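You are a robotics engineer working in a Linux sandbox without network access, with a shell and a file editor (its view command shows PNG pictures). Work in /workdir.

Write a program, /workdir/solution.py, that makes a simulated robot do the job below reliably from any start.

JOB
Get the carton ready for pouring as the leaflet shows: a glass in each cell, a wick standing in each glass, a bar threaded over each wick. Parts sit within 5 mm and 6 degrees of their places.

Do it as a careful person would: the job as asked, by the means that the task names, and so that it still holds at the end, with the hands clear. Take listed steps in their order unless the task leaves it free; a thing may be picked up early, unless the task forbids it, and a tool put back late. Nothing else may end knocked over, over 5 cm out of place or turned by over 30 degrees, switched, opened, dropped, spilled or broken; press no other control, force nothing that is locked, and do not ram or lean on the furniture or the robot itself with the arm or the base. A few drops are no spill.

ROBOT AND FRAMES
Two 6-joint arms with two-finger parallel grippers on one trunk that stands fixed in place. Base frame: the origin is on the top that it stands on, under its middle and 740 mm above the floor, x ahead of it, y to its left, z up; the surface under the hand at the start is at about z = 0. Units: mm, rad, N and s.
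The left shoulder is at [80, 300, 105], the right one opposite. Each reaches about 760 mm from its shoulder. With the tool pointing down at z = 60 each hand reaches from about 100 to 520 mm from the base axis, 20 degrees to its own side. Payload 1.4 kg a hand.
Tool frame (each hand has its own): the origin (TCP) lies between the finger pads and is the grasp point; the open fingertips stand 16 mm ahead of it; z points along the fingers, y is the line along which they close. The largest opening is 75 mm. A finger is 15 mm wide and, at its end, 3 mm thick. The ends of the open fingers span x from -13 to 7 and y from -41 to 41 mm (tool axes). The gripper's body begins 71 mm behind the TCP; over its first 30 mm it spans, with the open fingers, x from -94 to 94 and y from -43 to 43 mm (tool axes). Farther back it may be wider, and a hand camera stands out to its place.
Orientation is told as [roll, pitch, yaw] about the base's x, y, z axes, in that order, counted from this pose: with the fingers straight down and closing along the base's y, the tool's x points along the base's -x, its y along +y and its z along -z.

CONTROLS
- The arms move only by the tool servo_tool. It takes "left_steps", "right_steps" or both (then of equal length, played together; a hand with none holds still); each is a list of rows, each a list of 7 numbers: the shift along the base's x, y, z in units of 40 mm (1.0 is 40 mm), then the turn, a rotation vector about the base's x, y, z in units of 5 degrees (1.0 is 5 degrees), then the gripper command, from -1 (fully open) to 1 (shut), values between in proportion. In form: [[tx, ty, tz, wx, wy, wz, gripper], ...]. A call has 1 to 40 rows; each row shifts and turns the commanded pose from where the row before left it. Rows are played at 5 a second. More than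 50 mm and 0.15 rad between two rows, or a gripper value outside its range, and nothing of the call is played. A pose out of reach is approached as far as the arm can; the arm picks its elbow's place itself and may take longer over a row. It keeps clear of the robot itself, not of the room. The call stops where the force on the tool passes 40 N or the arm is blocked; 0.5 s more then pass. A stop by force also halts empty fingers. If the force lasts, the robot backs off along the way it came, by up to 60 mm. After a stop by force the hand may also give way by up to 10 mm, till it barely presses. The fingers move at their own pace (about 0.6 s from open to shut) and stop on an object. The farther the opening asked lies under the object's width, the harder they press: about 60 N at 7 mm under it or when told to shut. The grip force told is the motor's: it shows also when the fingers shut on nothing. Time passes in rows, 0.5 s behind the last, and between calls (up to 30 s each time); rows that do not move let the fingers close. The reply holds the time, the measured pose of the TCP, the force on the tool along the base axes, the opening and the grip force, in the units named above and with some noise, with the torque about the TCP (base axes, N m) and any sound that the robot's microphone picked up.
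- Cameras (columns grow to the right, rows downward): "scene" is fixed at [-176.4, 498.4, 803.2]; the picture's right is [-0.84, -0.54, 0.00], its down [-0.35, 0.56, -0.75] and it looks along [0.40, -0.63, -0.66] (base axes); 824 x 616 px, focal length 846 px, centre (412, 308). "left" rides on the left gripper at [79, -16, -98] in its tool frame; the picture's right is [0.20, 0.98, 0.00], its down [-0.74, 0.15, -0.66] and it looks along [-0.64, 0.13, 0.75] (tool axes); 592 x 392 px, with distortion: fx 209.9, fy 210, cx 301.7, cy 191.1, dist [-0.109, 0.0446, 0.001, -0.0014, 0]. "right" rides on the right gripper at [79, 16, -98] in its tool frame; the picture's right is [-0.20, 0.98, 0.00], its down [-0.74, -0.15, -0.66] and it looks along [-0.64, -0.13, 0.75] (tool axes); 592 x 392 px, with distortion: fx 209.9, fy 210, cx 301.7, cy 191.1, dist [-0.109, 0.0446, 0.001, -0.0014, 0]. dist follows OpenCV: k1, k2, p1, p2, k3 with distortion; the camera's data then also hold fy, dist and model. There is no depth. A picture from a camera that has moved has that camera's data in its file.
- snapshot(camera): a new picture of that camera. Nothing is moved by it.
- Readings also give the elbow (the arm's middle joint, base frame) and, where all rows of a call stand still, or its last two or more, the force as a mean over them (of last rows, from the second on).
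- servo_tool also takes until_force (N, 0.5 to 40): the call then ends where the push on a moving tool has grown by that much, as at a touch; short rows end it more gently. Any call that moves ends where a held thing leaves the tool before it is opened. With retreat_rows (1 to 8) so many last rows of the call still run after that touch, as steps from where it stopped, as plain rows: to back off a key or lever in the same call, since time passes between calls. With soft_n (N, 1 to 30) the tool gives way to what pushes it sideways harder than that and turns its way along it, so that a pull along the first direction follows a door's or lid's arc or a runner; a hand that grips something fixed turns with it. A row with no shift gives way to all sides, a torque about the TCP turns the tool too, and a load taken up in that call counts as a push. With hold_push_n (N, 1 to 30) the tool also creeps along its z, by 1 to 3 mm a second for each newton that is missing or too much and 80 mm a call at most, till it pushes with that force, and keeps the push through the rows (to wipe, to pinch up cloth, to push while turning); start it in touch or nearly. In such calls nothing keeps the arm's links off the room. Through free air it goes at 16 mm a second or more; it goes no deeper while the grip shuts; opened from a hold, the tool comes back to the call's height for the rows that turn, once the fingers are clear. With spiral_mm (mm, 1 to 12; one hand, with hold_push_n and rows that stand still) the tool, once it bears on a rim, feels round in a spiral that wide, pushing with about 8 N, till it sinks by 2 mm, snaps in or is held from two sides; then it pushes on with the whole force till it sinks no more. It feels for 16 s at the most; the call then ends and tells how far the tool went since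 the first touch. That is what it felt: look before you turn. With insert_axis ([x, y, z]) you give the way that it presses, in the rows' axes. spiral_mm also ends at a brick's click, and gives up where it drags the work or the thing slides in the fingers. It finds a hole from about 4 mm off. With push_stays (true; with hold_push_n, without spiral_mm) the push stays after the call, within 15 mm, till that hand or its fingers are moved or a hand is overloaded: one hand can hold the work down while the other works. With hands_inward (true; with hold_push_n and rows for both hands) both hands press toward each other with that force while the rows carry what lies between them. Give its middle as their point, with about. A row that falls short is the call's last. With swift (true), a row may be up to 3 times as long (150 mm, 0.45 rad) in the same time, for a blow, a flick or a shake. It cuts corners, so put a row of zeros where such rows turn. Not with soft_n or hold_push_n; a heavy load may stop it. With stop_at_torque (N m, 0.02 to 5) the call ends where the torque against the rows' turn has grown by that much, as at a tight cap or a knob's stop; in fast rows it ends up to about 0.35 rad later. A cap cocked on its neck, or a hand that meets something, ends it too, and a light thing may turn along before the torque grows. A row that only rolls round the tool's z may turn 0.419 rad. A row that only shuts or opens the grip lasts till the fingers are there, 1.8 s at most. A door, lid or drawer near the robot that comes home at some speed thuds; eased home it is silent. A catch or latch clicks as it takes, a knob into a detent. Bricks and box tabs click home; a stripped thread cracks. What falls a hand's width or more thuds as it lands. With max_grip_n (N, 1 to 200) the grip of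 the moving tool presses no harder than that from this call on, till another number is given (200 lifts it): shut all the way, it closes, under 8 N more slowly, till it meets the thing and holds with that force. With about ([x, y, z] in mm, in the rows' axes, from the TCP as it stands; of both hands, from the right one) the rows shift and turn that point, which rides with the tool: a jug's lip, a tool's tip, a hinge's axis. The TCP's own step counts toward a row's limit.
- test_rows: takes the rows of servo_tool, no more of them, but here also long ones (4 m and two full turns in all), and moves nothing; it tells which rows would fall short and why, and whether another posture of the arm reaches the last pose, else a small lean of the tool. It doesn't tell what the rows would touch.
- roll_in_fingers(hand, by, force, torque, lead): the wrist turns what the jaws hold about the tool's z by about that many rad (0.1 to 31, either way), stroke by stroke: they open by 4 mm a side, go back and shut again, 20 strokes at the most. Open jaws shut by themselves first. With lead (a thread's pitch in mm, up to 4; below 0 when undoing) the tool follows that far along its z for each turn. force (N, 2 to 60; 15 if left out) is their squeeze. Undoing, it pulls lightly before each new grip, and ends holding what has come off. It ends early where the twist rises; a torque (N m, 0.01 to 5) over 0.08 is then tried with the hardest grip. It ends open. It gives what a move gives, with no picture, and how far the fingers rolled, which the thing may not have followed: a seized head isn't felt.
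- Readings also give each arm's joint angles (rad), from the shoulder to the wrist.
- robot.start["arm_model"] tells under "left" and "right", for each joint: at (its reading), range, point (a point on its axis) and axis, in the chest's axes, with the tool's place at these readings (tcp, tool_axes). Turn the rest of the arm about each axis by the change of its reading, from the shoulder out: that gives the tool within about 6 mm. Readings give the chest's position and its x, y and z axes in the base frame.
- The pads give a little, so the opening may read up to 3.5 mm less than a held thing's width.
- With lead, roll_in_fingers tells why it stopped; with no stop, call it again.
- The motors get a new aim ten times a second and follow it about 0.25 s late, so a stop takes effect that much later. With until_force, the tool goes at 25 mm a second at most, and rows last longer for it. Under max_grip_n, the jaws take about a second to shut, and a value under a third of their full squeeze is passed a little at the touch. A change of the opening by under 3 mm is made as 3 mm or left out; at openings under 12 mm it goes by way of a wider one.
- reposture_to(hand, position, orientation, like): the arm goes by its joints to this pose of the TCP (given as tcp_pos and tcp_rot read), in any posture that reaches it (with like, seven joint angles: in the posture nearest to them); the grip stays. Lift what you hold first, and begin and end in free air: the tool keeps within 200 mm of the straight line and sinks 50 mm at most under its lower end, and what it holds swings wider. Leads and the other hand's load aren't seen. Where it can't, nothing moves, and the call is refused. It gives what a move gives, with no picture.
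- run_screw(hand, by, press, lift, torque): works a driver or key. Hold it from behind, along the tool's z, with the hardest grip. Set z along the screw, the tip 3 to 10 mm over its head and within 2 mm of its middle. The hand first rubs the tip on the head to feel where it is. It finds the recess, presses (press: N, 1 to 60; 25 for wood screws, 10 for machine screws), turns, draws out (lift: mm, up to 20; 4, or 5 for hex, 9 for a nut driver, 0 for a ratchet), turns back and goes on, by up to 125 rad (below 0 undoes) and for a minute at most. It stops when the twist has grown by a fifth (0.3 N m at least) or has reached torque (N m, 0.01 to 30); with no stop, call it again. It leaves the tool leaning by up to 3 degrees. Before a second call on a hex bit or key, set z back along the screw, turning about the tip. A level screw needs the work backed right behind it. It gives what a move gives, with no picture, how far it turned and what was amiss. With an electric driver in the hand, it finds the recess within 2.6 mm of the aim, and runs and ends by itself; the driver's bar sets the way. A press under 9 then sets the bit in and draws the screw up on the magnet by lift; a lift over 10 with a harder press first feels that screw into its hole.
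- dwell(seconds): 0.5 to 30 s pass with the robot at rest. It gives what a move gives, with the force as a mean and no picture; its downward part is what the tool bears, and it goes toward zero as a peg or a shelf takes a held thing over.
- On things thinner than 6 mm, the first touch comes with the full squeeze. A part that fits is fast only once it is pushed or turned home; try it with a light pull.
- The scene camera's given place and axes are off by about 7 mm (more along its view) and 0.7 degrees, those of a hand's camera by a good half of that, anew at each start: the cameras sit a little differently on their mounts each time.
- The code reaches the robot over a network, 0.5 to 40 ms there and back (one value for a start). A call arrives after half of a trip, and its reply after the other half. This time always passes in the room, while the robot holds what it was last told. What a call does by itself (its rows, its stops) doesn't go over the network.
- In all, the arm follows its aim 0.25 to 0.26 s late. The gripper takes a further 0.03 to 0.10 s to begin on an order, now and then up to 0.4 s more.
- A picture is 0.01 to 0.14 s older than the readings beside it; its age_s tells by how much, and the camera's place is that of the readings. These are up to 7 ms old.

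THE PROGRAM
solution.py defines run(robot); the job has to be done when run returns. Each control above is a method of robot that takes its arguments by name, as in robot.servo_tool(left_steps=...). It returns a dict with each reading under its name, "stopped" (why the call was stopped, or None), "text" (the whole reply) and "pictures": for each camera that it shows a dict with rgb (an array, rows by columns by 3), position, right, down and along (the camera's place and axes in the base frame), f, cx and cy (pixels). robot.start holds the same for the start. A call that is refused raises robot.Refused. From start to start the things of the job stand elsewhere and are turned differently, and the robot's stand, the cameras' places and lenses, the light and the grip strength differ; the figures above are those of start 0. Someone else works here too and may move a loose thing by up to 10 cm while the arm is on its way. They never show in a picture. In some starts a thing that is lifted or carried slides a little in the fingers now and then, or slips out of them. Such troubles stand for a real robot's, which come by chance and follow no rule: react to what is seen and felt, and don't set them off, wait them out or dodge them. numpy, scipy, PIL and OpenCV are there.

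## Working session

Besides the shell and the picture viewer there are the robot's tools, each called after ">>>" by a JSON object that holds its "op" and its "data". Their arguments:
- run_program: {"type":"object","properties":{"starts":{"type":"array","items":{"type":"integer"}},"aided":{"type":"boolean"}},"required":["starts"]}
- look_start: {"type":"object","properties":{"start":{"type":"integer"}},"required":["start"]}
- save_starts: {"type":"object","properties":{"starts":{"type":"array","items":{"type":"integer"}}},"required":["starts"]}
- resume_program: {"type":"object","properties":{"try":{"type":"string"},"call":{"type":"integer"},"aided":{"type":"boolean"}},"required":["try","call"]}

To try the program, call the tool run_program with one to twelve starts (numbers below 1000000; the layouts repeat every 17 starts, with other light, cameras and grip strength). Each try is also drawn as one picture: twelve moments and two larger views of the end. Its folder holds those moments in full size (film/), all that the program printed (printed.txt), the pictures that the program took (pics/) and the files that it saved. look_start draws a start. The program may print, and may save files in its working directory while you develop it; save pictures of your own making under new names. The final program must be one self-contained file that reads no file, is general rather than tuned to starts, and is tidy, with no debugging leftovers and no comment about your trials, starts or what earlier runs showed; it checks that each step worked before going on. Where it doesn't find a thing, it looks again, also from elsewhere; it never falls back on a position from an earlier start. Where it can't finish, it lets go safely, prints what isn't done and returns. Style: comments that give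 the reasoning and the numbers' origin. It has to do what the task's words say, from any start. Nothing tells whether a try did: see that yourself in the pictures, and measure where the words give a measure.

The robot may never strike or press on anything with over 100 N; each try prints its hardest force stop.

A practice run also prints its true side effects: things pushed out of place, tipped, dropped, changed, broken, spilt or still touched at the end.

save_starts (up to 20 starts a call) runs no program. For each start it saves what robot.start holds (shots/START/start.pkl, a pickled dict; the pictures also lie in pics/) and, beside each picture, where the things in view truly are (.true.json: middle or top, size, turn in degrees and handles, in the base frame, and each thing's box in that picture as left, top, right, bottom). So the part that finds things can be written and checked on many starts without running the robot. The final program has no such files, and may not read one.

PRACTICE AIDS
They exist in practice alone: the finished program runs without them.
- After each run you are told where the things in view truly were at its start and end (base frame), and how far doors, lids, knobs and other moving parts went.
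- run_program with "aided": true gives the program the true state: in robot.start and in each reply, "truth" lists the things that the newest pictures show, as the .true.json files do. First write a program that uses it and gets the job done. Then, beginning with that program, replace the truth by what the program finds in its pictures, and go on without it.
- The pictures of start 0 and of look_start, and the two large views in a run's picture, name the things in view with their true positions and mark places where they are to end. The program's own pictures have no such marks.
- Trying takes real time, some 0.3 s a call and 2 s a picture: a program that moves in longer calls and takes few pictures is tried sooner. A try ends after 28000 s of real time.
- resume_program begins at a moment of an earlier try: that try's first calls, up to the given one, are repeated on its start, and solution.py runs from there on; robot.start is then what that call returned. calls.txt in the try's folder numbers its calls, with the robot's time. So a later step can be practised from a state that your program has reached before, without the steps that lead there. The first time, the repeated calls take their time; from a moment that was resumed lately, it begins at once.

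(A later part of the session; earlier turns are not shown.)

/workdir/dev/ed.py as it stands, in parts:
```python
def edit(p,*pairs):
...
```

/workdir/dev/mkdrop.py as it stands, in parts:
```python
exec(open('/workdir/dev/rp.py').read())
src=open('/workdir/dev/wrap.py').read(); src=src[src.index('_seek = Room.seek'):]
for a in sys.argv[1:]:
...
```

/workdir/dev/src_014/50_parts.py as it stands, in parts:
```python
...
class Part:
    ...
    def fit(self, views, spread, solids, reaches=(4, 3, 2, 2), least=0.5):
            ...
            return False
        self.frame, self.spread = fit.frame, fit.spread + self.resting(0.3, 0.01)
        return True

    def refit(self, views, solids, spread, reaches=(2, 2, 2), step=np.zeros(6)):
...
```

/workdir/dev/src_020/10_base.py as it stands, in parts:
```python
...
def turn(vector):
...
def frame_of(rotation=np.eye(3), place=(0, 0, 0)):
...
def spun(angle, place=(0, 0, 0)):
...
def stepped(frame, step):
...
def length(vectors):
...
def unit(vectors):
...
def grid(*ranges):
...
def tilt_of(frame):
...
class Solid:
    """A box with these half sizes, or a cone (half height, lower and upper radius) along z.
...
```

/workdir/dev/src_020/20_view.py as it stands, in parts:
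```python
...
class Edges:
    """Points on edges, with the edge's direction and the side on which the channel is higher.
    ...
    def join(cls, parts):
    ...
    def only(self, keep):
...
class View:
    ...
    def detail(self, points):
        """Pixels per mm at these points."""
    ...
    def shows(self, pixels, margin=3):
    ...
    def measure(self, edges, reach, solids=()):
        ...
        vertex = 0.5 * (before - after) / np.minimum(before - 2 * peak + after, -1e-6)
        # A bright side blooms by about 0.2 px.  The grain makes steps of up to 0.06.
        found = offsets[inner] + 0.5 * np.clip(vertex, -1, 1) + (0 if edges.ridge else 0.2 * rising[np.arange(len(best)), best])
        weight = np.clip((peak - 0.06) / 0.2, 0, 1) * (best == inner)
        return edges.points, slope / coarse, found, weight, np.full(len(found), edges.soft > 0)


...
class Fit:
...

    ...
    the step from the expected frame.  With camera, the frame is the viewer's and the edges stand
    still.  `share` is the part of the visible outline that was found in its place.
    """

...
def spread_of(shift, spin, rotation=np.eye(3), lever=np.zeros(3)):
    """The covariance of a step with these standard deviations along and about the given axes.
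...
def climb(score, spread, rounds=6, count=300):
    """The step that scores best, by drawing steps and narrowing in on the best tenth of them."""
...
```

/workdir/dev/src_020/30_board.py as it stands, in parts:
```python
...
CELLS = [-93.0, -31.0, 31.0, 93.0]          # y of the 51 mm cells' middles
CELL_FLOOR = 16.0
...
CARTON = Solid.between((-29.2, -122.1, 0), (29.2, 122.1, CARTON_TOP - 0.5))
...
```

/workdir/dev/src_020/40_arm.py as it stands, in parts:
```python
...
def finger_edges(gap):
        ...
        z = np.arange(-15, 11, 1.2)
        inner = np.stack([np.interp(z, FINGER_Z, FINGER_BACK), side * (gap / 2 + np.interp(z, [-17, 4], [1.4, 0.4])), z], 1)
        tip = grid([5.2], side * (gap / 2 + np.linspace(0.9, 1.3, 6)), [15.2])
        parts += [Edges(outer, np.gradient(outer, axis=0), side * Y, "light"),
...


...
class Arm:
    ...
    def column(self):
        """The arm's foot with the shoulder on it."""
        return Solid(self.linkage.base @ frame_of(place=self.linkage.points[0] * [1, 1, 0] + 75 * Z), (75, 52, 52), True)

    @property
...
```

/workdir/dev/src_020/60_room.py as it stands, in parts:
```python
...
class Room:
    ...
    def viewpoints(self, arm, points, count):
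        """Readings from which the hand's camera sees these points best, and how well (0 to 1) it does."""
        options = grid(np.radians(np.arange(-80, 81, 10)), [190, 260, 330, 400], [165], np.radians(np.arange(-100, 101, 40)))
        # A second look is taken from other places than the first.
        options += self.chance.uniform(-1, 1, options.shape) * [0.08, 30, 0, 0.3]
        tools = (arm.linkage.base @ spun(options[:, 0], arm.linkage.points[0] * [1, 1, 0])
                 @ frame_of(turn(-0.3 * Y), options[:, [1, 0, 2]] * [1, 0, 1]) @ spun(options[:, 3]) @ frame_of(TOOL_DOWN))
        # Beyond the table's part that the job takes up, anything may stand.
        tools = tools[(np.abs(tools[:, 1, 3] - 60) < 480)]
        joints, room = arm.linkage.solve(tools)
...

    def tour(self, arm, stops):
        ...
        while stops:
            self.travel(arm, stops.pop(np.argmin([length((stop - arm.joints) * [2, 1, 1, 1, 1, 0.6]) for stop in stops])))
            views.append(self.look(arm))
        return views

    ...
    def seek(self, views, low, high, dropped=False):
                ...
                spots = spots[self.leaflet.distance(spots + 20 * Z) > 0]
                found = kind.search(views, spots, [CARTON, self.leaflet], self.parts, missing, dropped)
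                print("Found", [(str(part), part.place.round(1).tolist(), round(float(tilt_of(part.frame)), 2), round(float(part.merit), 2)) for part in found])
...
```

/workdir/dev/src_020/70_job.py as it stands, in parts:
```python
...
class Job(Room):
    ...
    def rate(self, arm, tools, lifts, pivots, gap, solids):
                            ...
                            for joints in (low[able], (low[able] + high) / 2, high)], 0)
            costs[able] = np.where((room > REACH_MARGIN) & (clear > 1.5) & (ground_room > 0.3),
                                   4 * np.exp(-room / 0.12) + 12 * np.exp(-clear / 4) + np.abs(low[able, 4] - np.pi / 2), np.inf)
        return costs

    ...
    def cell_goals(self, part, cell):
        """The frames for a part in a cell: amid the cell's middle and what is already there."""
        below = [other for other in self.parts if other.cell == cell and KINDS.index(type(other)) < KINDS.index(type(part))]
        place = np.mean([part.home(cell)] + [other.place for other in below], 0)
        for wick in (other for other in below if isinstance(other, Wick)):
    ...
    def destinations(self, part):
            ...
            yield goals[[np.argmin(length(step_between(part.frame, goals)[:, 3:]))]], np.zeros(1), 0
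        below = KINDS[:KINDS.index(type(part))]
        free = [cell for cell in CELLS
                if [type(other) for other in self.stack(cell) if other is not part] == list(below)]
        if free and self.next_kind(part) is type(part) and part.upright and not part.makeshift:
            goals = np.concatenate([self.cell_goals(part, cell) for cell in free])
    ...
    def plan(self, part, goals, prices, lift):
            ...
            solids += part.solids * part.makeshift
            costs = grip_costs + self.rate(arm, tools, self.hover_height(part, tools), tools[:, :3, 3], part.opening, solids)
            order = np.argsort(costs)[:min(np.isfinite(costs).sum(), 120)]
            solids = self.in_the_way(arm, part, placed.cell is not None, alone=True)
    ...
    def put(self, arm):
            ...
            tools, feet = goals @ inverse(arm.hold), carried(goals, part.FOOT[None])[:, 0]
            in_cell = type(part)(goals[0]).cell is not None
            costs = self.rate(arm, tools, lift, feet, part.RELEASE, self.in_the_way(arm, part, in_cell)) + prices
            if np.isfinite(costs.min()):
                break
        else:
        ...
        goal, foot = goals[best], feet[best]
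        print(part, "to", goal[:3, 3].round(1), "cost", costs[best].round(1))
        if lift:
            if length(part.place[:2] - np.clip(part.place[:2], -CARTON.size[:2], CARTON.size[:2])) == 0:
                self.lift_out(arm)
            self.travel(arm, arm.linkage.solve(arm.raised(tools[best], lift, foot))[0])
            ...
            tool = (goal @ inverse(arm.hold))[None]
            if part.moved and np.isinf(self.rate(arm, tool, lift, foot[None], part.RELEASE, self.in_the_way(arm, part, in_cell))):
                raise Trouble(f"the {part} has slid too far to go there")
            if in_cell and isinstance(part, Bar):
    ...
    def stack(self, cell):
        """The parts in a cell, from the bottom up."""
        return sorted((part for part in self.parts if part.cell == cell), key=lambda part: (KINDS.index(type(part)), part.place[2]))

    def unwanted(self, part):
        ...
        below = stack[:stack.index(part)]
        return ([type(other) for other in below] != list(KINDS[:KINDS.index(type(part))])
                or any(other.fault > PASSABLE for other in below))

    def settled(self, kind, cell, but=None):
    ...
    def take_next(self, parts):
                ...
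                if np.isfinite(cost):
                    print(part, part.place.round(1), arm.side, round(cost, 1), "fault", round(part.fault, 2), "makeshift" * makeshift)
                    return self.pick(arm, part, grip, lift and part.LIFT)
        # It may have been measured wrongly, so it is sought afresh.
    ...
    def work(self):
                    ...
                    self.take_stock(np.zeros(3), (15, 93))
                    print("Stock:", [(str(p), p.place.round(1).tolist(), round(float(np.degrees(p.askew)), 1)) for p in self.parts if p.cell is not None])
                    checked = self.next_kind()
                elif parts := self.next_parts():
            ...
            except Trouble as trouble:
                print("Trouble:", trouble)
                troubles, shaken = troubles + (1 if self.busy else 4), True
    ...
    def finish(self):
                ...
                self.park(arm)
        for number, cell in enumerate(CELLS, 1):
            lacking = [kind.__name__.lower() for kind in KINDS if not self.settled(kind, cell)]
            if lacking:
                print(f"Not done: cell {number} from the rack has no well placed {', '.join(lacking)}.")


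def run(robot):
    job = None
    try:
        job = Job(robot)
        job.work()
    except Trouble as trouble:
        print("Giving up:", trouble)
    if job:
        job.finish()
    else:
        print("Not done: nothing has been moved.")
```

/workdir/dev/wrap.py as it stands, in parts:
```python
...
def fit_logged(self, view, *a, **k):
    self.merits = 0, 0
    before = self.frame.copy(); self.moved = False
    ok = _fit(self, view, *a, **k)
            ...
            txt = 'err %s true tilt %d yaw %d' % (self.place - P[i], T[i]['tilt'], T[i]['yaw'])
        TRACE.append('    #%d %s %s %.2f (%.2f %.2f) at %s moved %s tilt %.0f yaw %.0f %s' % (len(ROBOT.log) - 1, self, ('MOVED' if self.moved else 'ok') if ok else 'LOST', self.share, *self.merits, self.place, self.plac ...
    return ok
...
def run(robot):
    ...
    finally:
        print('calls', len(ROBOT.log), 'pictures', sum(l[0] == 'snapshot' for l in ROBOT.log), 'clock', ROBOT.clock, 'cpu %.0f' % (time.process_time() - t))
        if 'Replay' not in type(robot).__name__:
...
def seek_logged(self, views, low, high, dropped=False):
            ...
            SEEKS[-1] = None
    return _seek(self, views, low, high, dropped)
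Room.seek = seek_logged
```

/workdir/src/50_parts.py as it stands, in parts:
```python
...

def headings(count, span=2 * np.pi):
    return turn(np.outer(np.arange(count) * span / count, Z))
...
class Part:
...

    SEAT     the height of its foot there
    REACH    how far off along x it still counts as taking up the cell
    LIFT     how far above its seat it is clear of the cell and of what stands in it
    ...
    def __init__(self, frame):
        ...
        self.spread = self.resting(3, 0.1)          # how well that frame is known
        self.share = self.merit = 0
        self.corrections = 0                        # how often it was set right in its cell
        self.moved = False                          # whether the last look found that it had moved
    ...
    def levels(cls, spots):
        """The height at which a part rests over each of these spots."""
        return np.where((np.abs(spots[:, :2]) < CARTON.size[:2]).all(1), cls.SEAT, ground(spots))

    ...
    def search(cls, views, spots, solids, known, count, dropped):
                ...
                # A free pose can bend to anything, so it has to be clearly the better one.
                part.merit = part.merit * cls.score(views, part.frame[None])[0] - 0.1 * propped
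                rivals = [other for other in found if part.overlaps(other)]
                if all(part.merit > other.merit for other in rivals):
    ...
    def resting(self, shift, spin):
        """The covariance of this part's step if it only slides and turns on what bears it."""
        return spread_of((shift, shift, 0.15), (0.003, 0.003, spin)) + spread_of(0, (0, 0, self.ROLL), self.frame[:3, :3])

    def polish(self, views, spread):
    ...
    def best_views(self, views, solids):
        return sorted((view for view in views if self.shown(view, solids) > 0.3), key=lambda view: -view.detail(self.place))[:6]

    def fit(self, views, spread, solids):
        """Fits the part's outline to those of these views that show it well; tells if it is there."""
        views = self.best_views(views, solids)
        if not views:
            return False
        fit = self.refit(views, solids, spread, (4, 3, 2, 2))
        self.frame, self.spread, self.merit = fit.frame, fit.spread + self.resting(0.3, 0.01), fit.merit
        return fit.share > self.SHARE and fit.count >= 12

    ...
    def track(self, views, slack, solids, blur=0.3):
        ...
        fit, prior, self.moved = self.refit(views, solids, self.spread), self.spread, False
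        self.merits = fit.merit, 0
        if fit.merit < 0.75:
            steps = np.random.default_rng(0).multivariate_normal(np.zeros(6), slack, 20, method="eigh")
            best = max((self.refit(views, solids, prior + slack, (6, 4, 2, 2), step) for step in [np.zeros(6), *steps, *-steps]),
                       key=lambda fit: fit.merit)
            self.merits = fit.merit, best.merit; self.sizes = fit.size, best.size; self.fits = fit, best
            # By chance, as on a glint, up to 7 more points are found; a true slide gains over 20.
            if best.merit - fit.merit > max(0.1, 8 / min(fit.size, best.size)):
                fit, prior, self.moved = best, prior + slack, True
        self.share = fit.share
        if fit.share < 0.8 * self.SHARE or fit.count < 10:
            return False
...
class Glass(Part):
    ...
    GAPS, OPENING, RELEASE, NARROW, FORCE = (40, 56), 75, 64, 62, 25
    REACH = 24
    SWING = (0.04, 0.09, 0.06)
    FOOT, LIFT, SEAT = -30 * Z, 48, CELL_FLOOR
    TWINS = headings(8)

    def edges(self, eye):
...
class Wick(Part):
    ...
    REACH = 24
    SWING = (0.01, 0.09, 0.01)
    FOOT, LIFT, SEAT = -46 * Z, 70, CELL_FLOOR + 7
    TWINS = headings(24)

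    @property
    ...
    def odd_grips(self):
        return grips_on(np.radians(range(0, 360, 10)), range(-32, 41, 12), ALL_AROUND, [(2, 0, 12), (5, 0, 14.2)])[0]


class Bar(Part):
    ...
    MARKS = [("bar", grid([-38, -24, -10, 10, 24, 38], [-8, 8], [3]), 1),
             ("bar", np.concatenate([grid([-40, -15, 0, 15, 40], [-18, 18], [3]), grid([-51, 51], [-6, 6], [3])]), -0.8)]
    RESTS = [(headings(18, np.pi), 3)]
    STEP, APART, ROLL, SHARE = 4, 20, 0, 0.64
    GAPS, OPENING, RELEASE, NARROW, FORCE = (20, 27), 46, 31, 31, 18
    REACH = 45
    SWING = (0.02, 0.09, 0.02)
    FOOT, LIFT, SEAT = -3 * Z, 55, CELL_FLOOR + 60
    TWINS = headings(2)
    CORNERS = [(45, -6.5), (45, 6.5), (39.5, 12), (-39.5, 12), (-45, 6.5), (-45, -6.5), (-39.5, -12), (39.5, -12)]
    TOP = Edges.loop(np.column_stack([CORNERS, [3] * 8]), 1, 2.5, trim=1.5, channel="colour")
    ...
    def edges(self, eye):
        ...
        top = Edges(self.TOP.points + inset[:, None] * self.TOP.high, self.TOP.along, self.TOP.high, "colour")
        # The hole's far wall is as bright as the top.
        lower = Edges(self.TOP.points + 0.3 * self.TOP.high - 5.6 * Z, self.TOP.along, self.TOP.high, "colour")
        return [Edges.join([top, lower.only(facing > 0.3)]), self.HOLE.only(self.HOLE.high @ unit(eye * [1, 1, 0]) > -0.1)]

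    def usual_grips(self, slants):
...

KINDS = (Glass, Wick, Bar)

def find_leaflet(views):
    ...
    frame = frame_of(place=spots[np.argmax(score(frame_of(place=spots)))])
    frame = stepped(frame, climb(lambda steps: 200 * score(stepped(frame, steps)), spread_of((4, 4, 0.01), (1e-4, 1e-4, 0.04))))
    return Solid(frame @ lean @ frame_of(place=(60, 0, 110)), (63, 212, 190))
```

```bash
cd /workdir; export OMP_NUM_THREADS=1; python3 - <<'E'
exec(open('dev/ed.py').read())
edit('src/20_view.py',
 ("""        # A bright side blooms by about 0.2 px.  The grain makes steps of up to 0.06.
        found = offsets[inner] + 0.5 * np.clip(vertex, -1, 1) + (0 if edges.ridge else 0.2 * rising[np.arange(len(best)), best])
""","""        # A bright side blooms by about 0.2 px.  The grain makes steps of up to 0.06.
        bloom = 0 if edges.ridge else 0.2 * rising[np.arange(len(best)), best]
        found = offsets[inner] + 0.5 * np.clip(vertex, -1, 1) + bloom
"""),
 ("""    still.  `share` is the part of the visible outline that was found in its place.
""","""    still.  `share` is the part of the visible outline that was found in its place; `merit`, also
    from 0 to 1, weighs in how clearly and how closely it was.
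"""))
edit('src/40_arm.py',
 ("""        inner = np.stack([np.interp(z, FINGER_Z, FINGER_BACK), side * (gap / 2 + np.interp(z, [-17, 4], [1.4, 0.4])), z], 1)
""","""        behind_pad = np.interp(z, [-17, 4], [1.4, 0.4])
        inner = np.stack([np.interp(z, FINGER_Z, FINGER_BACK), side * (gap / 2 + behind_pad), z], 1)
"""),
 ("""        return Solid(self.linkage.base @ frame_of(place=self.linkage.points[0] * [1, 1, 0] + 75 * Z), (75, 52, 52), True)
""","""        foot = self.linkage.points[0] * [1, 1, 0]
        return Solid(self.linkage.base @ frame_of(place=foot + 75 * Z), (75, 52, 52), True)
"""))
edit('src/50_parts.py',
 ("        self.share = self.merit = 0\n","        self.merit = 0                              # how well it fitted the views when it was found\n"),
 ("""        return sorted((view for view in views if self.shown(view, solids) > 0.3), key=lambda view: -view.detail(self.place))[:6]
""","""        showing = [view for view in views if self.shown(view, solids) > 0.3]
        return sorted(showing, key=lambda view: -view.detail(self.place))[:6]
"""),
 ("""        self.frame, self.spread, self.merit = fit.frame, fit.spread + self.resting(0.3, 0.01), fit.merit
""","""        self.frame, self.spread = fit.frame, fit.spread + self.resting(0.3, 0.01)
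        self.merit = fit.merit * self.score(views_all, self.frame[None])[0]
"""),
 ("""        views = self.best_views(views, solids)
        if not views:
            return False
        fit = self.refit(views, solids, spread, (4, 3, 2, 2))
""","""        best = self.best_views(views, solids)
        if not best:
            return False
        fit = self.refit(best, solids, spread, (4, 3, 2, 2))
"""),
 ("views_all","views"),
 ("                part.merit = part.merit * cls.score(views, part.frame[None])[0] - 0.1 * propped\n","                part.merit -= 0.1 * propped\n"),
 ("        self.merits = fit.merit, 0\n",""),
 ("""            best = max((self.refit(views, solids, prior + slack, (6, 4, 2, 2), step) for step in [np.zeros(6), *steps, *-steps]),
                       key=lambda fit: fit.merit)
            self.merits = fit.merit, best.merit; self.sizes = fit.size, best.size; self.fits = fit, best
""","""            best = max((self.refit(views, solids, prior + slack, (6, 4, 2, 2), step)
                        for step in [np.zeros(6), *steps, *-steps]), key=lambda fit: fit.merit)
"""),
 ("        self.share = fit.share\n",""),
 ("""        return grips_on(np.radians(range(0, 360, 10)), range(-32, 41, 12), ALL_AROUND, [(2, 0, 12), (5, 0, 14.2)])[0]
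""","""        spins = np.radians(range(0, 360, 10))
        return grips_on(spins, range(-32, 41, 12), ALL_AROUND, [(2, 0, 12), (5, 0, 14.2)])[0]
"""),
 ("""        return [Edges.join([top, lower.only(facing > 0.3)]), self.HOLE.only(self.HOLE.high @ unit(eye * [1, 1, 0]) > -0.1)]
""","""        hole = self.HOLE.only(self.HOLE.high @ unit(eye * [1, 1, 0]) > -0.1)
        return [Edges.join([top, lower.only(facing > 0.3)]), hole]
"""),
 ("""        # The hole's far wall is as bright as the top.
        lower = Edges(self.TOP.points + 0.3 * self.TOP.high - 5.6 * Z, self.TOP.along, self.TOP.high, "colour")
""","""        lower = Edges(self.TOP.points + 0.3 * self.TOP.high - 5.6 * Z, self.TOP.along, self.TOP.high, "colour")
        # The hole's far wall is as bright as the top, so only its near half shows.
"""),
 ("""    frame = stepped(frame, climb(lambda steps: 200 * score(stepped(frame, steps)), spread_of((4, 4, 0.01), (1e-4, 1e-4, 0.04))))
""","""    spread = spread_of((4, 4, 0.01), (1e-4, 1e-4, 0.04))
    frame = stepped(frame, climb(lambda steps: 200 * score(stepped(frame, steps)), spread))
"""))
edit('src/60_room.py',
 ("""        options = grid(np.radians(np.arange(-80, 81, 10)), [190, 260, 330, 400], [165], np.radians(np.arange(-100, 101, 40)))
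""","""        # The tool's bearing and distance from the arm's foot, its height, and its roll.
        options = grid(np.radians(range(-80, 81, 10)), [190, 260, 330, 400], [165], np.radians(range(-100, 101, 40)))
"""),
 ("""                 @ frame_of(turn(-0.3 * Y), options[:, [1, 0, 2]] * [1, 0, 1]) @ spun(options[:, 3]) @ frame_of(TOOL_DOWN))
""","""                 @ frame_of(turn(-0.3 * Y), options[:, [1, 0, 2]] * [1, 0, 1])
                 @ spun(options[:, 3]) @ frame_of(TOOL_DOWN))
"""),
 ("""            self.travel(arm, stops.pop(np.argmin([length((stop - arm.joints) * [2, 1, 1, 1, 1, 0.6]) for stop in stops])))
""","""            nearest = np.argmin(length((stops - arm.joints) * [2, 1, 1, 1, 1, 0.6]))
            self.travel(arm, stops.pop(nearest))
"""),
 (("                found = kind.search(",None),"""                self.parts += kind.search(views, spots, [CARTON, self.leaflet], self.parts, missing, dropped)
"""))
edit('src/70_job.py',
 ("""            costs[able] = np.where((room > REACH_MARGIN) & (clear > 1.5) & (ground_room > 0.3),
                                   4 * np.exp(-room / 0.12) + 12 * np.exp(-clear / 4) + np.abs(low[able, 4] - np.pi / 2), np.inf)
""","""            # Dear are joints near their ends, a tight fit, and a wrist that is bent sideways.
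            cost = 4 * np.exp(-room / 0.12) + 12 * np.exp(-clear / 4) + np.abs(low[able, 4] - np.pi / 2)
            costs[able] = np.where((room > REACH_MARGIN) & (clear > 1.5) & (ground_room > 0.3), cost, np.inf)
"""),
 ("""        below = [other for other in self.parts if other.cell == cell and KINDS.index(type(other)) < KINDS.index(type(part))]
""","""        below = [other for other in self.stack(cell) if other.LAYER < part.LAYER]
"""),
 ("""        below = KINDS[:KINDS.index(type(part))]
        free = [cell for cell in CELLS
                if [type(other) for other in self.stack(cell) if other is not part] == list(below)]
""","""        free = [cell for cell in CELLS
                if [type(other) for other in self.stack(cell) if other is not part] == KINDS[:part.LAYER]]
"""),
 ("""            costs = grip_costs + self.rate(arm, tools, self.hover_height(part, tools), tools[:, :3, 3], part.opening, solids)
""","""            hovers = self.hover_height(part, tools)
            costs = grip_costs + self.rate(arm, tools, hovers, tools[:, :3, 3], part.opening, solids)
"""),
 ("""        print(part, "to", goal[:3, 3].round(1), "cost", costs[best].round(1))
""",""),
 ("""            in_cell = type(part)(goals[0]).cell is not None
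            costs = self.rate(arm, tools, lift, feet, part.RELEASE, self.in_the_way(arm, part, in_cell)) + prices
""","""            in_cell = type(part)(goals[0]).cell is not None
            solids = self.in_the_way(arm, part, in_cell)
            costs = self.rate(arm, tools, lift, feet, part.RELEASE, solids) + prices
"""),
 ("""            if length(part.place[:2] - np.clip(part.place[:2], -CARTON.size[:2], CARTON.size[:2])) == 0:
""","""            if over_carton(part.place):
"""),
 ("""            if part.moved and np.isinf(self.rate(arm, tool, lift, foot[None], part.RELEASE, self.in_the_way(arm, part, in_cell))):
""","""            if part.moved and np.isinf(self.rate(arm, tool, lift, foot[None], part.RELEASE, solids)):
"""),
 ("""        return sorted((part for part in self.parts if part.cell == cell), key=lambda part: (KINDS.index(type(part)), part.place[2]))
""","""        return sorted((part for part in self.parts if part.cell == cell), key=lambda part: (part.LAYER, part.place[2]))
"""),
 ("""        return ([type(other) for other in below] != list(KINDS[:KINDS.index(type(part))])
                or any(other.fault > PASSABLE for other in below))
""","""        return [type(other) for other in below] != KINDS[:part.LAYER] or any(other.fault > PASSABLE for other in below)
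"""),
 ("""                    print(part, part.place.round(1), arm.side, round(cost, 1), "fault", round(part.fault, 2), "makeshift" * makeshift)
""",""),
 (("""                    print("Stock:",""","""                    checked = self.next_kind()"""),""),
 ("""print("Trouble:", trouble)""","""print("A step failed:", trouble)"""),
 ("""        for number, cell in enumerate(CELLS, 1):
            lacking = [kind.__name__.lower() for kind in KINDS if not self.settled(kind, cell)]
            if lacking:
                print(f"Not done: cell {number} from the rack has no well placed {', '.join(lacking)}.")
""","""        for number, cell in enumerate(CELLS, 1):
            lacking = [kind.__name__.lower() for kind in KINDS if not self.settled(kind, cell)]
            if lacking:
                print(f"Not done: cell {number} from the rack has no well placed {', '.join(lacking)}.")
        if self.next_kind() is None:
            print("The carton is ready.")
"""))
edit('src/50_parts.py',
 ("KINDS = (Glass, Wick, Bar)","KINDS = [Glass, Wick, Bar]"),
 ("""    SEAT     the height of its foot there
""","""    LAYER    how many parts go in before it
    SEAT     the height of its foot there
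"""),
 ("    REACH = 24\n    SWING = (0.04, 0.09, 0.06)\n    FOOT, LIFT, SEAT = -30 * Z, 48, CELL_FLOOR\n    TWINS = headings(8)\n",
  "    SWING = (0.04, 0.09, 0.06)\n    LAYER, SEAT, REACH, LIFT = 0, CELL_FLOOR, 24, 48\n    FOOT, TWINS = -30 * Z, headings(8)\n"),
 ("    REACH = 24\n    SWING = (0.01, 0.09, 0.01)\n    FOOT, LIFT, SEAT = -46 * Z, 70, CELL_FLOOR + 7\n    TWINS = headings(24)\n",
  "    SWING = (0.01, 0.09, 0.01)\n    LAYER, SEAT, REACH, LIFT = 1, CELL_FLOOR + 7, 24, 70\n    FOOT, TWINS = -46 * Z, headings(24)\n"),
 ("    REACH = 45\n    SWING = (0.02, 0.09, 0.02)\n    FOOT, LIFT, SEAT = -3 * Z, 55, CELL_FLOOR + 60\n    TWINS = headings(2)\n",
  "    SWING = (0.02, 0.09, 0.02)\n    LAYER, SEAT, REACH, LIFT = 2, CELL_FLOOR + 60, 45, 55\n    FOOT, TWINS = -3 * Z, headings(2)\n"),
 ("""def headings(count""","""def over_carton(points):
    return (np.abs(points[..., :2]) < CARTON.size[:2]).all(-1)


def headings(count"""),
 ("np.where((np.abs(spots[:, :2]) < CARTON.size[:2]).all(1), cls.SEAT, ground(spots))","np.where(over_carton(spots), cls.SEAT, ground(spots))"))
edit('dev/wrap.py',
 ("    self.merits = 0, 0\n    before","    before"),
 ("'    #%d %s %s %.2f (%.2f %.2f) at %s moved","'    #%d %s %s at %s moved"),
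 ("else 'LOST', self.share, *self.merits, self.place","else 'LOST', self.place"),
 ("    return _seek(self, views, low, high, dropped)\n","""    n = len(self.parts); _seek(self, views, low, high, dropped)
    if len(self.parts) > n: print("Found", [(str(part), part.place.round(1).tolist(), round(float(tilt_of(part.frame)), 2), round(float(part.merit), 2)) for part in self.parts[n:]])
_pick, _land, _stock = Job.pick, Job.land, Room.take_stock
def pick_logged(self, arm, part, grip, lift):
    print(part, part.place.round(1), arm.side, "fault", round(part.fault, 2), "makeshift" * part.makeshift); _pick(self, arm, part, grip, lift)
def land_logged(self, arm, goal, foot):
    print(arm.held, "to", goal[:3, 3].round(1)); _land(self, arm, goal, foot)
def stock_logged(self, *a):
    _stock(self, *a); print("Stock:", [(str(p), p.place.round(1).tolist(), round(float(np.degrees(p.askew)), 1)) for p in self.parts if p.cell is not None])
Job.pick, Job.land, Room.take_stock = pick_logged, land_logged, stock_logged
"""),
 ("'cpu %.0f' % (time.process_time() - t))","'cpu %.0f' % (time.process_time() - t), 'MB', __import__('resource').getrusage(0).ru_maxrss // 1024)"))
E
awk 'length>120 {print FILENAME":"FNR": "length}' src/*.py; grep -n "print(" src/*.py; grep -n "\.share" src/*.py; python3 dev/sv2.py 016_start28 013_start10
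```

```text
src/50_parts.py:251: 122
src/50_parts.py:408: 121
src/70_job.py:364:                print("A step failed:", trouble)
src/70_job.py:390:                print(f"Not done: cell {number} from the rack has no well placed {', '.join(lacking)}.")
src/70_job.py:392:            print("The carton is ready.")
src/70_job.py:401:        print("Giving up:", trouble)
src/70_job.py:405:        print("Not done: nothing has been moved.")
src/20_view.py:224:        self.share = max(there[~soft].sum() / max((~soft).sum(), 10), 0.8 * there[soft].sum() / max(soft.sum(), 16))
src/30_board.py:76:    view.located = fit.count >= 40 and fit.share > 0.55
src/40_arm.py:439:        return fit.share
src/40_arm.py:482:        if fit.share > 0.7:
src/50_parts.py:274:        return fit.share > self.SHARE and fit.count >= 12
src/50_parts.py:295:        if fit.share < 0.8 * self.SHARE or fit.count < 10:
016_start28 12 [0.24, 0.32, 0.54] ['glass err 2.0 tilt 83/84 m 0.25', 'wick err 0.4 tilt 0/0 m 0.32'] 8s
013_start10 12 [0.27, 0.53, 0.6] [] 10s
```

```bash
cd /workdir; sed -n '251p;408p' src/50_parts.py; python3 - <<'E'
exec(open('dev/ed.py').read())
edit('src/50_parts.py',
 ("""        return spread_of((shift, shift, 0.15), (0.003, 0.003, spin)) + spread_of(0, (0, 0, self.ROLL), self.frame[:3, :3])
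""","""        roll = spread_of(0, (0, 0, self.ROLL), self.frame[:3, :3])
        return spread_of((shift, shift, 0.15), (0.003, 0.003, spin)) + roll
"""),
 ("""             ("bar", np.concatenate([grid([-40, -15, 0, 15, 40], [-18, 18], [3]), grid([-51, 51], [-6, 6], [3])]), -0.8)]
""","""             ("bar", np.vstack([grid([-40, -15, 0, 15, 40], [-18, 18], [3]), grid([-51, 51], [-6, 6], [3])]), -0.8)]
"""))
edit('src/70_job.py',
 (("def run(robot):",None),'''def run(robot):
    job = None
    try:
        job = Job(robot)
        job.work()
    except Exception as trouble:
        # Whatever has gone wrong, the hands still have to let go and get clear.
        print("Giving up:", trouble)
    if job:
        job.finish()
    else:
        print("Not done: nothing has been moved.")
'''))
edit('dev/wrap.py',("def run(robot):\n","""_work = Job.work
def work_logged(self):
    try: _work(self)
    except Exception: TRACE.append(traceback.format_exc()); _print(TRACE[-1][-600:]); raise
Job.work = work_logged
def run(robot):
"""))
E
dev/build.sh dev; cat dev/inject.py >> solution.py; python3 -m py_compile solution.py
```

```text
        return spread_of((shift, shift, 0.15), (0.003, 0.003, spin)) + spread_of(0, (0, 0, self.ROLL), self.frame[:3, :3])
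             ("bar", np.concatenate([grid([-40, -15, 0, 15, 40], [-18, 18], [3]), grid([-51, 51], [-6, 6], [3])]), -0.8)]
2186 solution.py
```

>>> {"op": "run_program", "data": {"starts": [63,79,81,84], "aided": true}}

```text
start 63: the program ran to its end; ended at 1436 s after 863 calls; force stops 0; side effects: none; picture: runs/021_start63/film.png
truly, at the start (base frame, mm): petal glass middle [226.0, 187.0, 43.0], turned 150.0 degrees; long wick middle [275.0, -315.0, 59.0], turned -90.0 degrees; centring bar middle [275.0, -415.0, 28.0], turned -90.0 degrees; petal glass middle [266.0, -92.0, 43.0], turned 178.0 degrees; long wick middle [335.0, -315.0, 59.0], turned -90.0 degrees; centring bar middle [335.0, -415.0, 28.0], turned -90.0 degrees; petal glass middle [503.0, 184.0, 43.0], turned -166.0 degrees; long wick middle [395.0, -315.0, 59.0], turned -90.0 degrees; centring bar middle [395.0, -415.0, 28.0], turned -90.0 degrees; petal glass middle [444.0, -164.0, 43.0], turned 33.0 degrees; long wick middle [455.0, -315.0, 59.0], turned -90.0 degrees; centring bar middle [455.0, -415.0, 28.0], turned -90.0 degrees; pouring carton middle [365.0, -120.0, 30.0], turned -90.0 degrees; dark grey work board middle [365.0, -120.0, 14.0], turned -90.0 degrees; wicking leaflet middle [638.0, -129.0, 133.0], turned -90.0 degrees
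truly, at the end (base frame, mm): petal glass middle [366.0, -27.0, 46.0], turned 135.0 degrees; long wick middle [366.0, -27.0, 69.0], turned -62.0 degrees; centring bar middle [363.0, -213.0, 79.0], turned 1.0 degrees; petal glass middle [365.0, -213.0, 46.0], turned 135.0 degrees; long wick middle [365.0, -151.0, 69.0], turned -65.0 degrees; centring bar middle [366.0, -150.0, 79.0], turned 1.0 degrees; petal glass middle [364.0, -89.0, 46.0], turned 135.0 degrees; long wick middle [364.0, -213.0, 69.0], turned -72.0 degrees; centring bar middle [365.0, -90.0, 79.0], turned 0.0 degrees; petal glass middle [365.0, -150.0, 46.0], turned 90.0 degrees; long wick middle [365.0, -89.0, 69.0], turned -54.0 degrees; centring bar middle [366.0, -27.0, 79.0], turned 0.0 degrees; pouring carton middle [365.0, -120.0, 30.0], turned -90.0 degrees; dark grey work board middle [365.0, -120.0, 14.0], turned -90.0 degrees
!! call 80 dropping glass [ 77. -46.  63.]
A step failed: injected drop
  !! call 85 stopped: stopped in row 10 (right hand): the held thing left the tool; the commanded pose is now the measured one
A step failed: the right arm stopped in row 10 (right hand): the held thing left the tool; the commanded pose is now the measured one
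!! call 337 dropping wick [ -60. -150.  123.]
A step failed: injected drop
  !! call 474 stopped: stopped in row 5 (right hand): the held thing left the tool; the commanded pose is now the measured one
A step failed: the right arm stopped in row 5 (right hand): the held thing left the tool; the commanded pose is now the measured one
!! call 721 dropping bar [  31. -295.   43.]
A step failed: injected drop
!! call 751 dropping bar [  28. -280.   53.]
A step failed: injected drop
The carton is ready.
calls 864 pictures 404 clock 1435.5 cpu 422 MB 456

start 79: the program ran to its end; ended at 1098 s after 694 calls; force stops 0; side effects: none; picture: runs/021_start79/film.png
truly, at the start (base frame, mm): petal glass middle [160.0, 45.0, 43.0], turned -34.0 degrees; long wick middle [225.0, -415.0, 59.0], turned -90.0 degrees; centring bar middle [225.0, -515.0, 28.0], turned -90.0 degrees; petal glass middle [189.0, -94.0, 43.0], turned 32.0 degrees; long wick middle [285.0, -415.0, 59.0], turned -90.0 degrees; centring bar middle [285.0, -515.0, 28.0], turned -90.0 degrees; petal glass middle [535.0, 40.0, 21.0], turned -93.0 degrees; long wick middle [345.0, -415.0, 59.0], turned -90.0 degrees; centring bar middle [345.0, -515.0, 28.0], turned -90.0 degrees; petal glass middle [395.0, -328.0, 43.0], turned -142.0 degrees; long wick middle [405.0, -415.0, 59.0], turned -90.0 degrees; centring bar middle [405.0, -515.0, 28.0], turned -90.0 degrees; pouring carton middle [315.0, -220.0, 30.0], turned -90.0 degrees; dark grey work board middle [315.0, -220.0, 14.0], turned -90.0 degrees
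truly, at the end (base frame, mm): petal glass middle [315.0, -189.0, 46.0], turned 0.0 degrees; long wick middle [316.0, -251.0, 69.0], turned -48.0 degrees; centring bar middle [315.0, -313.0, 79.0], turned 1.0 degrees; petal glass middle [317.0, -125.0, 46.0], turned 0.0 degrees; long wick middle [316.0, -314.0, 69.0], turned -76.0 degrees; centring bar middle [316.0, -189.0, 79.0], turned 0.0 degrees; petal glass middle [315.0, -250.0, 46.0], turned -135.0 degrees; long wick middle [315.0, -189.0, 69.0], turned -53.0 degrees; centring bar middle [315.0, -251.0, 79.0], turned 0.0 degrees; petal glass middle [315.0, -313.0, 46.0], turned -136.0 degrees; long wick middle [316.0, -125.0, 69.0], turned -42.0 degrees; centring bar middle [316.0, -125.0, 79.0], turned 0.0 degrees; pouring carton middle [315.0, -220.0, 30.0], turned -90.0 degrees; dark grey work board middle [315.0, -220.0, 14.0], turned -90.0 degrees; wicking leaflet middle [593.0, -238.0, 133.0], turned -90.0 degrees
!! call 47 dropping glass [-127.  122.   58.]
A step failed: injected drop
!! call 325 dropping wick [ -34. -191.   79.]
A step failed: injected drop
!! call 474 dropping bar [ -91. -294.   52.]
A step failed: injected drop
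!! call 590 dropping bar [  94. -120.  137.]
A step failed: injected drop
The carton is ready.
calls 695 pictures 336 clock 1098.3 cpu 268 MB 463

start 81: the program ran to its end; ended at 1274 s after 802 calls; force stops 0; side effects: none; picture: runs/021_start81/film.png
truly, at the start (base frame, mm): petal glass middle [152.0, 5.0, 21.0], turned 150.0 degrees; long wick middle [275.0, -315.0, 59.0], turned -90.0 degrees; centring bar middle [275.0, -415.0, 28.0], turned -90.0 degrees; petal glass middle [249.0, -79.0, 43.0], turned 163.0 degrees; long wick middle [335.0, -315.0, 59.0], turned -90.0 degrees; centring bar middle [335.0, -415.0, 28.0], turned -90.0 degrees; petal glass middle [449.0, 180.0, 43.0], turned -109.0 degrees; long wick middle [395.0, -315.0, 59.0], turned -90.0 degrees; centring bar middle [395.0, -415.0, 28.0], turned -90.0 degrees; petal glass middle [466.0, 17.0, 43.0], turned 151.0 degrees; long wick middle [455.0, -315.0, 59.0], turned -90.0 degrees; centring bar middle [455.0, -415.0, 28.0], turned -90.0 degrees; pouring carton middle [365.0, -120.0, 30.0], turned -90.0 degrees; dark grey work board middle [365.0, -120.0, 14.0], turned -90.0 degrees; wicking leaflet middle [640.0, -138.0, 133.0], turned -89.0 degrees
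truly, at the end (base frame, mm): petal glass middle [364.0, -149.0, 46.0], turned 45.0 degrees; long wick middle [365.0, -213.0, 69.0], turned -66.0 degrees; centring bar middle [365.0, -213.0, 79.0], turned 0.0 degrees; petal glass middle [366.0, -212.0, 46.0], turned -90.0 degrees; long wick middle [365.0, -151.0, 69.0], turned -69.0 degrees; centring bar middle [366.0, -151.0, 79.0], turned 0.0 degrees; petal glass middle [365.0, -88.0, 46.0], turned -179.0 degrees; centring bar middle [364.0, -88.0, 79.0], turned 0.0 degrees; petal glass middle [365.0, -26.0, 46.0], turned 135.0 degrees; long wick middle [364.0, -26.0, 69.0], turned -54.0 degrees; centring bar middle [364.0, -26.0, 79.0], turned 1.0 degrees; pouring carton middle [365.0, -120.0, 30.0], turned -90.0 degrees; dark grey work board middle [365.0, -120.0, 14.0], turned -90.0 degrees; wicking leaflet middle [640.0, -138.0, 133.0], turned -89.0 degrees
!! call 50 dropping glass [-73. -29.  87.]
A step failed: injected drop
!! call 303 dropping wick [ -34. -196.   82.]
A step failed: injected drop
!! call 497 dropping bar [ -1. -29. 109.]
A step failed: injected drop
!! call 643 dropping bar [  1. -32. 133.]
A step failed: injected drop
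The carton is ready.
calls 803 pictures 390 clock 1274.4 cpu 297 MB 456

start 84: the program ran to its end; ended at 1117 s after 721 calls; force stops 0; side effects: none; picture: runs/021_start84/film.png
truly, at the start (base frame, mm): petal glass middle [133.0, 18.0, 21.0], turned -90.0 degrees; long wick middle [275.0, -315.0, 59.0], turned -90.0 degrees; centring bar middle [275.0, -415.0, 28.0], turned -90.0 degrees; petal glass middle [284.0, 40.0, 43.0], turned -130.0 degrees; long wick middle [335.0, -315.0, 59.0], turned -90.0 degrees; centring bar middle [335.0, -415.0, 28.0], turned -90.0 degrees; petal glass middle [373.0, 229.0, 43.0], turned 62.0 degrees; long wick middle [395.0, -315.0, 59.0], turned -90.0 degrees; centring bar middle [395.0, -415.0, 28.0], turned -90.0 degrees; petal glass middle [471.0, -168.0, 43.0], turned -106.0 degrees; long wick middle [455.0, -315.0, 59.0], turned -90.0 degrees; centring bar middle [455.0, -415.0, 28.0], turned -90.0 degrees; pouring carton middle [365.0, -120.0, 30.0], turned -90.0 degrees; dark grey work board middle [365.0, -120.0, 14.0], turned -90.0 degrees; wicking leaflet middle [635.0, -120.0, 133.0], turned -90.0 degrees
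truly, at the end (base frame, mm): petal glass middle [365.0, -151.0, 46.0], turned 46.0 degrees; long wick middle [365.0, -213.0, 69.0], turned -71.0 degrees; centring bar middle [366.0, -213.0, 79.0], turned 0.0 degrees; petal glass middle [365.0, -26.0, 46.0], turned -135.0 degrees; long wick middle [364.0, -88.0, 69.0], turned -60.0 degrees; centring bar middle [365.0, -151.0, 79.0], turned -1.0 degrees; petal glass middle [365.0, -88.0, 46.0], turned 0.0 degrees; long wick middle [365.0, -151.0, 69.0], turned -71.0 degrees; centring bar middle [365.0, -89.0, 79.0], turned 0.0 degrees; petal glass middle [365.0, -213.0, 46.0], turned -134.0 degrees; long wick middle [365.0, -27.0, 69.0], turned -56.0 degrees; centring bar middle [365.0, -27.0, 79.0], turned 0.0 degrees; pouring carton middle [365.0, -120.0, 30.0], turned -90.0 degrees; dark grey work board middle [365.0, -120.0, 14.0], turned -90.0 degrees; wicking leaflet middle [635.0, -120.0, 133.0], turned -90.0 degrees
!! call 49 dropping glass [-147.   79.   57.]
A step failed: injected drop
  !! call 54 stopped: stopped in row 4 (left hand): the held thing left the tool; the commanded pose is now the measured one
A step failed: the left arm stopped in row 4 (left hand): the held thing left the tool; the commanded pose is now the measured one
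A step failed: the glass is not where it should be
!! call 358 dropping wick [ -5.  27. 128.]
A step failed: injected drop
!! call 498 dropping bar [ -14. -134.  130.]
A step failed: injected drop
!! call 564 dropping bar [ -30. -296.   51.]
A step failed: injected drop
The carton is ready.
calls 722 pictures 344 clock 1117.2 cpu 262 MB 460
```

View /workdir/runs/021_start81/film.png

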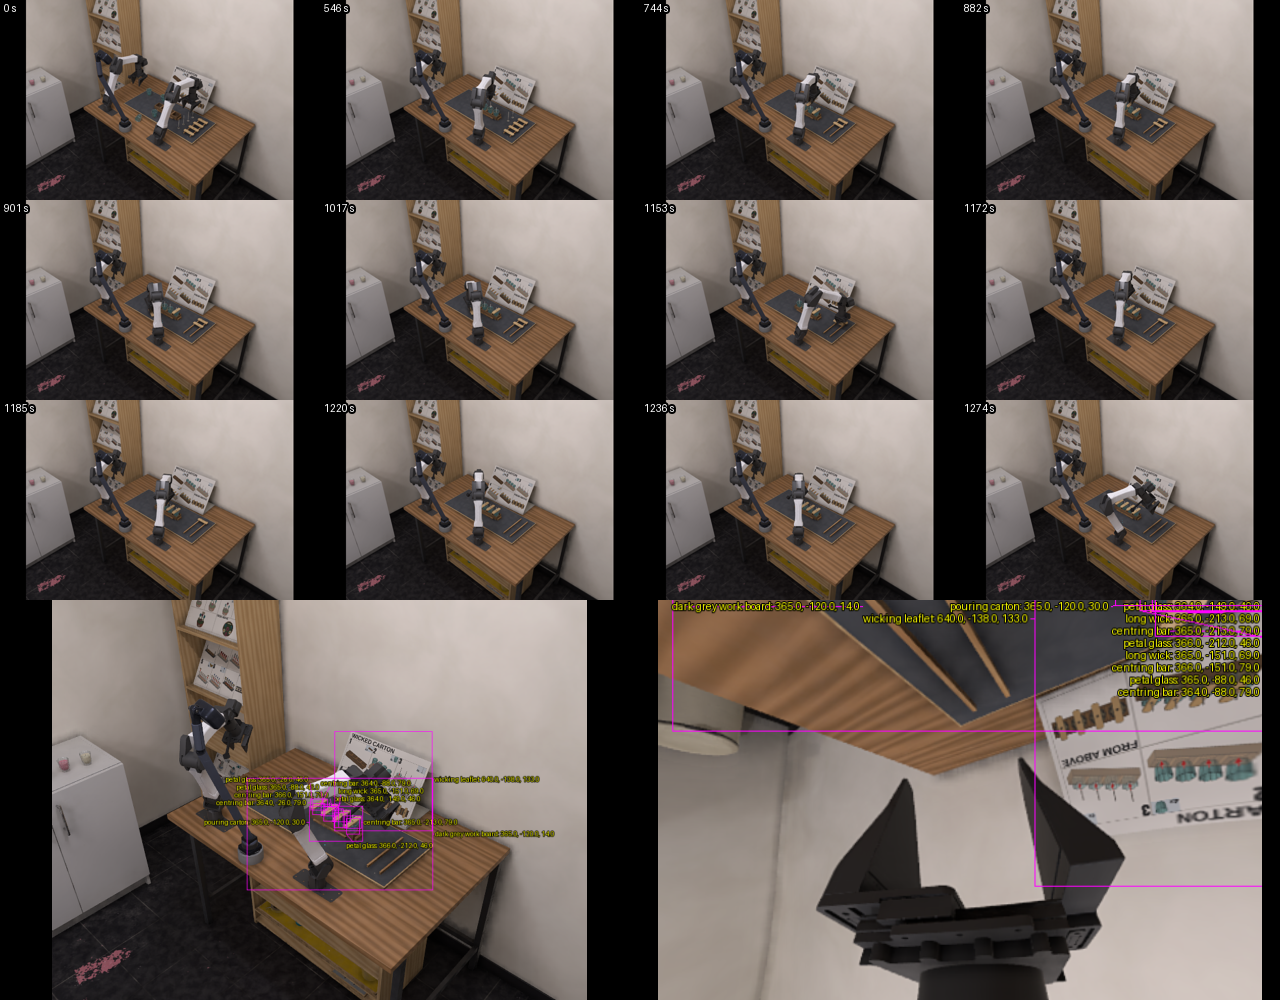

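```bash
cd /workdir; ls runs/021_start81 runs/021_start81/film; grep "Stock" runs/021_start81/trace.txt | tail -1
```

```text
runs/021_start81:
calls.txt
film
film.png
log.pkl
pics
printed.txt
seeks.pkl
solution.py
trace.txt

runs/021_start81/film:
00_0s.png
01_546s.png
02_744s.png
03_882s.png
04_901s.png
05_1017s.png
06_1153s.png
07_1172s.png
08_1185s.png
09_1220s.png
10_1236s.png
11_1274s.png
Stock: [('glass', [-1.2, -29.9, 46.0], 0.7), ('glass', [-0.9, 31.5, 45.9], 0.9), ('glass', [-0.1, 93.9, 45.9], 0.6), ('wick', [-1.0, 93.9, 69.1], 0.2), ('wick', [-0.8, -93.3, 69.4], 0.9), ('wick', [-1.1, 32.1, 69.6], 0.5), ('bar', [0.3, -93.2, 79.3], 1.3), ('bar', [-0.6, 31.9, 79.0], 0.5), ('bar', [-0.9, 93.7, 79.1], 0.6), ('glass', [0.4, -91.4, 45.9], 1.8), ('wick', [0.2, -30.8, 70.1], 0.3), ('bar', [1.4, -31.1, 78.9], 0.5)]
```

```bash
cd /workdir; F=$(ls runs/021_start81/pics/*right.png | sort -V | tail -4); echo $F; python3 dev/mont.py pics/a.png 2 1 $F
```

```text
runs/021_start81/pics/825_right.png runs/021_start81/pics/827_right.png runs/021_start81/pics/829_right.png runs/021_start81/pics/831_right.png
```

View /workdir/pics/a.png

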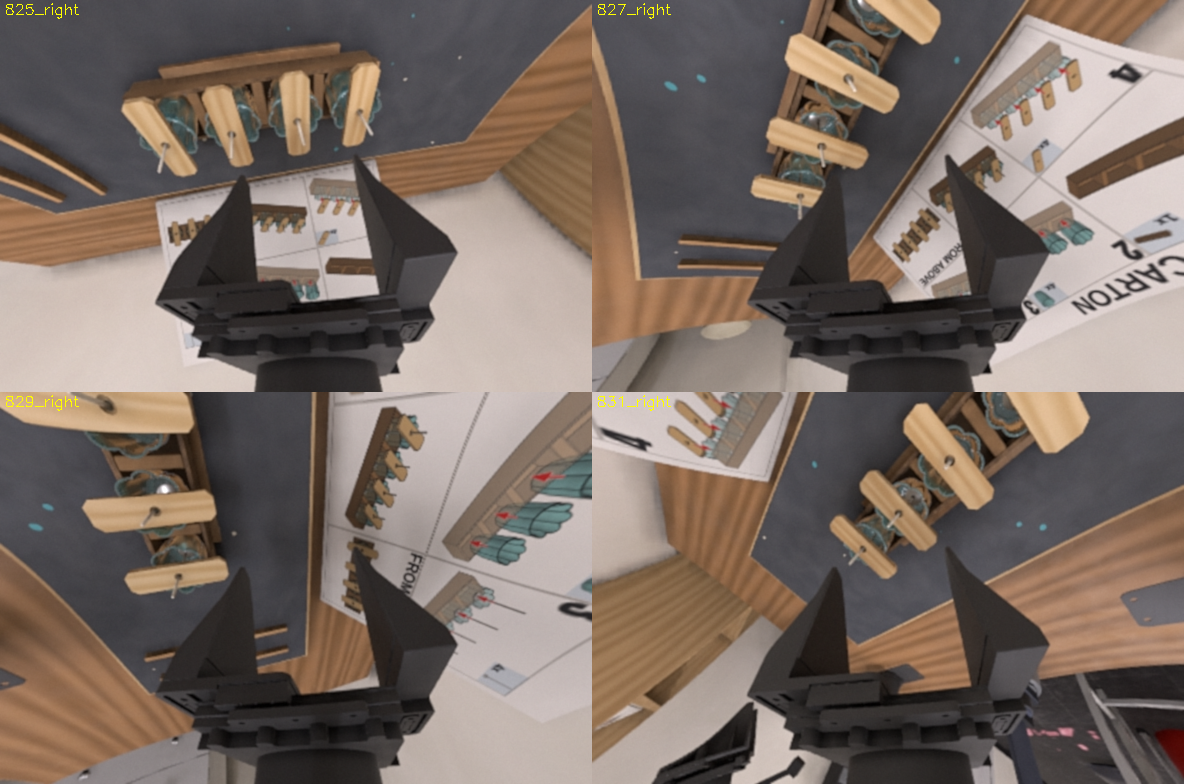

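>>> {"op": "save_starts", "data": {"starts": [1001,1002,1003,1004,1005,1006,1007,1008,1009,1010,1011,1012,1013,1014,1015,1016,1017,1018,1019,1020]}}

```text
shots/1001: start.pkl, pics/000_scene.true.json, pics/000_right.true.json, pics/000_left.true.json
shots/1002: start.pkl, pics/000_scene.true.json, pics/000_right.true.json, pics/000_left.true.json
shots/1003: start.pkl, pics/000_scene.true.json, pics/000_right.true.json, pics/000_left.true.json
shots/1004: start.pkl, pics/000_scene.true.json, pics/000_right.true.json, pics/000_left.true.json
shots/1005: start.pkl, pics/000_scene.true.json, pics/000_right.true.json, pics/000_left.true.json
shots/1006: start.pkl, pics/000_scene.true.json, pics/000_right.true.json, pics/000_left.true.json
shots/1007: start.pkl, pics/000_scene.true.json, pics/000_right.true.json, pics/000_left.true.json
shots/1008: start.pkl, pics/000_scene.true.json, pics/000_right.true.json, pics/000_left.true.json
shots/1009: start.pkl, pics/000_scene.true.json, pics/000_right.true.json, pics/000_left.true.json
shots/1010: start.pkl, pics/000_scene.true.json, pics/000_right.true.json, pics/000_left.true.json
shots/1011: start.pkl, pics/000_scene.true.json, pics/000_right.true.json, pics/000_left.true.json
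shots/1012: start.pkl, pics/000_scene.true.json, pics/000_right.true.json, pics/000_left.true.json
shots/1013: start.pkl, pics/000_scene.true.json, pics/000_right.true.json, pics/000_left.true.json
shots/1014: start.pkl, pics/000_scene.true.json, pics/000_right.true.json, pics/000_left.true.json
shots/1015: start.pkl, pics/000_scene.true.json, pics/000_right.true.json, pics/000_left.true.json
shots/1016: start.pkl, pics/000_scene.true.json, pics/000_right.true.json, pics/000_left.true.json
shots/1017: start.pkl, pics/000_scene.true.json, pics/000_right.true.json, pics/000_left.true.json
shots/1018: start.pkl, pics/000_scene.true.json, pics/000_right.true.json, pics/000_left.true.json
shots/1019: start.pkl, pics/000_scene.true.json, pics/000_right.true.json, pics/000_left.true.json
shots/1020: start.pkl, pics/000_scene.true.json, pics/000_right.true.json, pics/000_left.true.json
```

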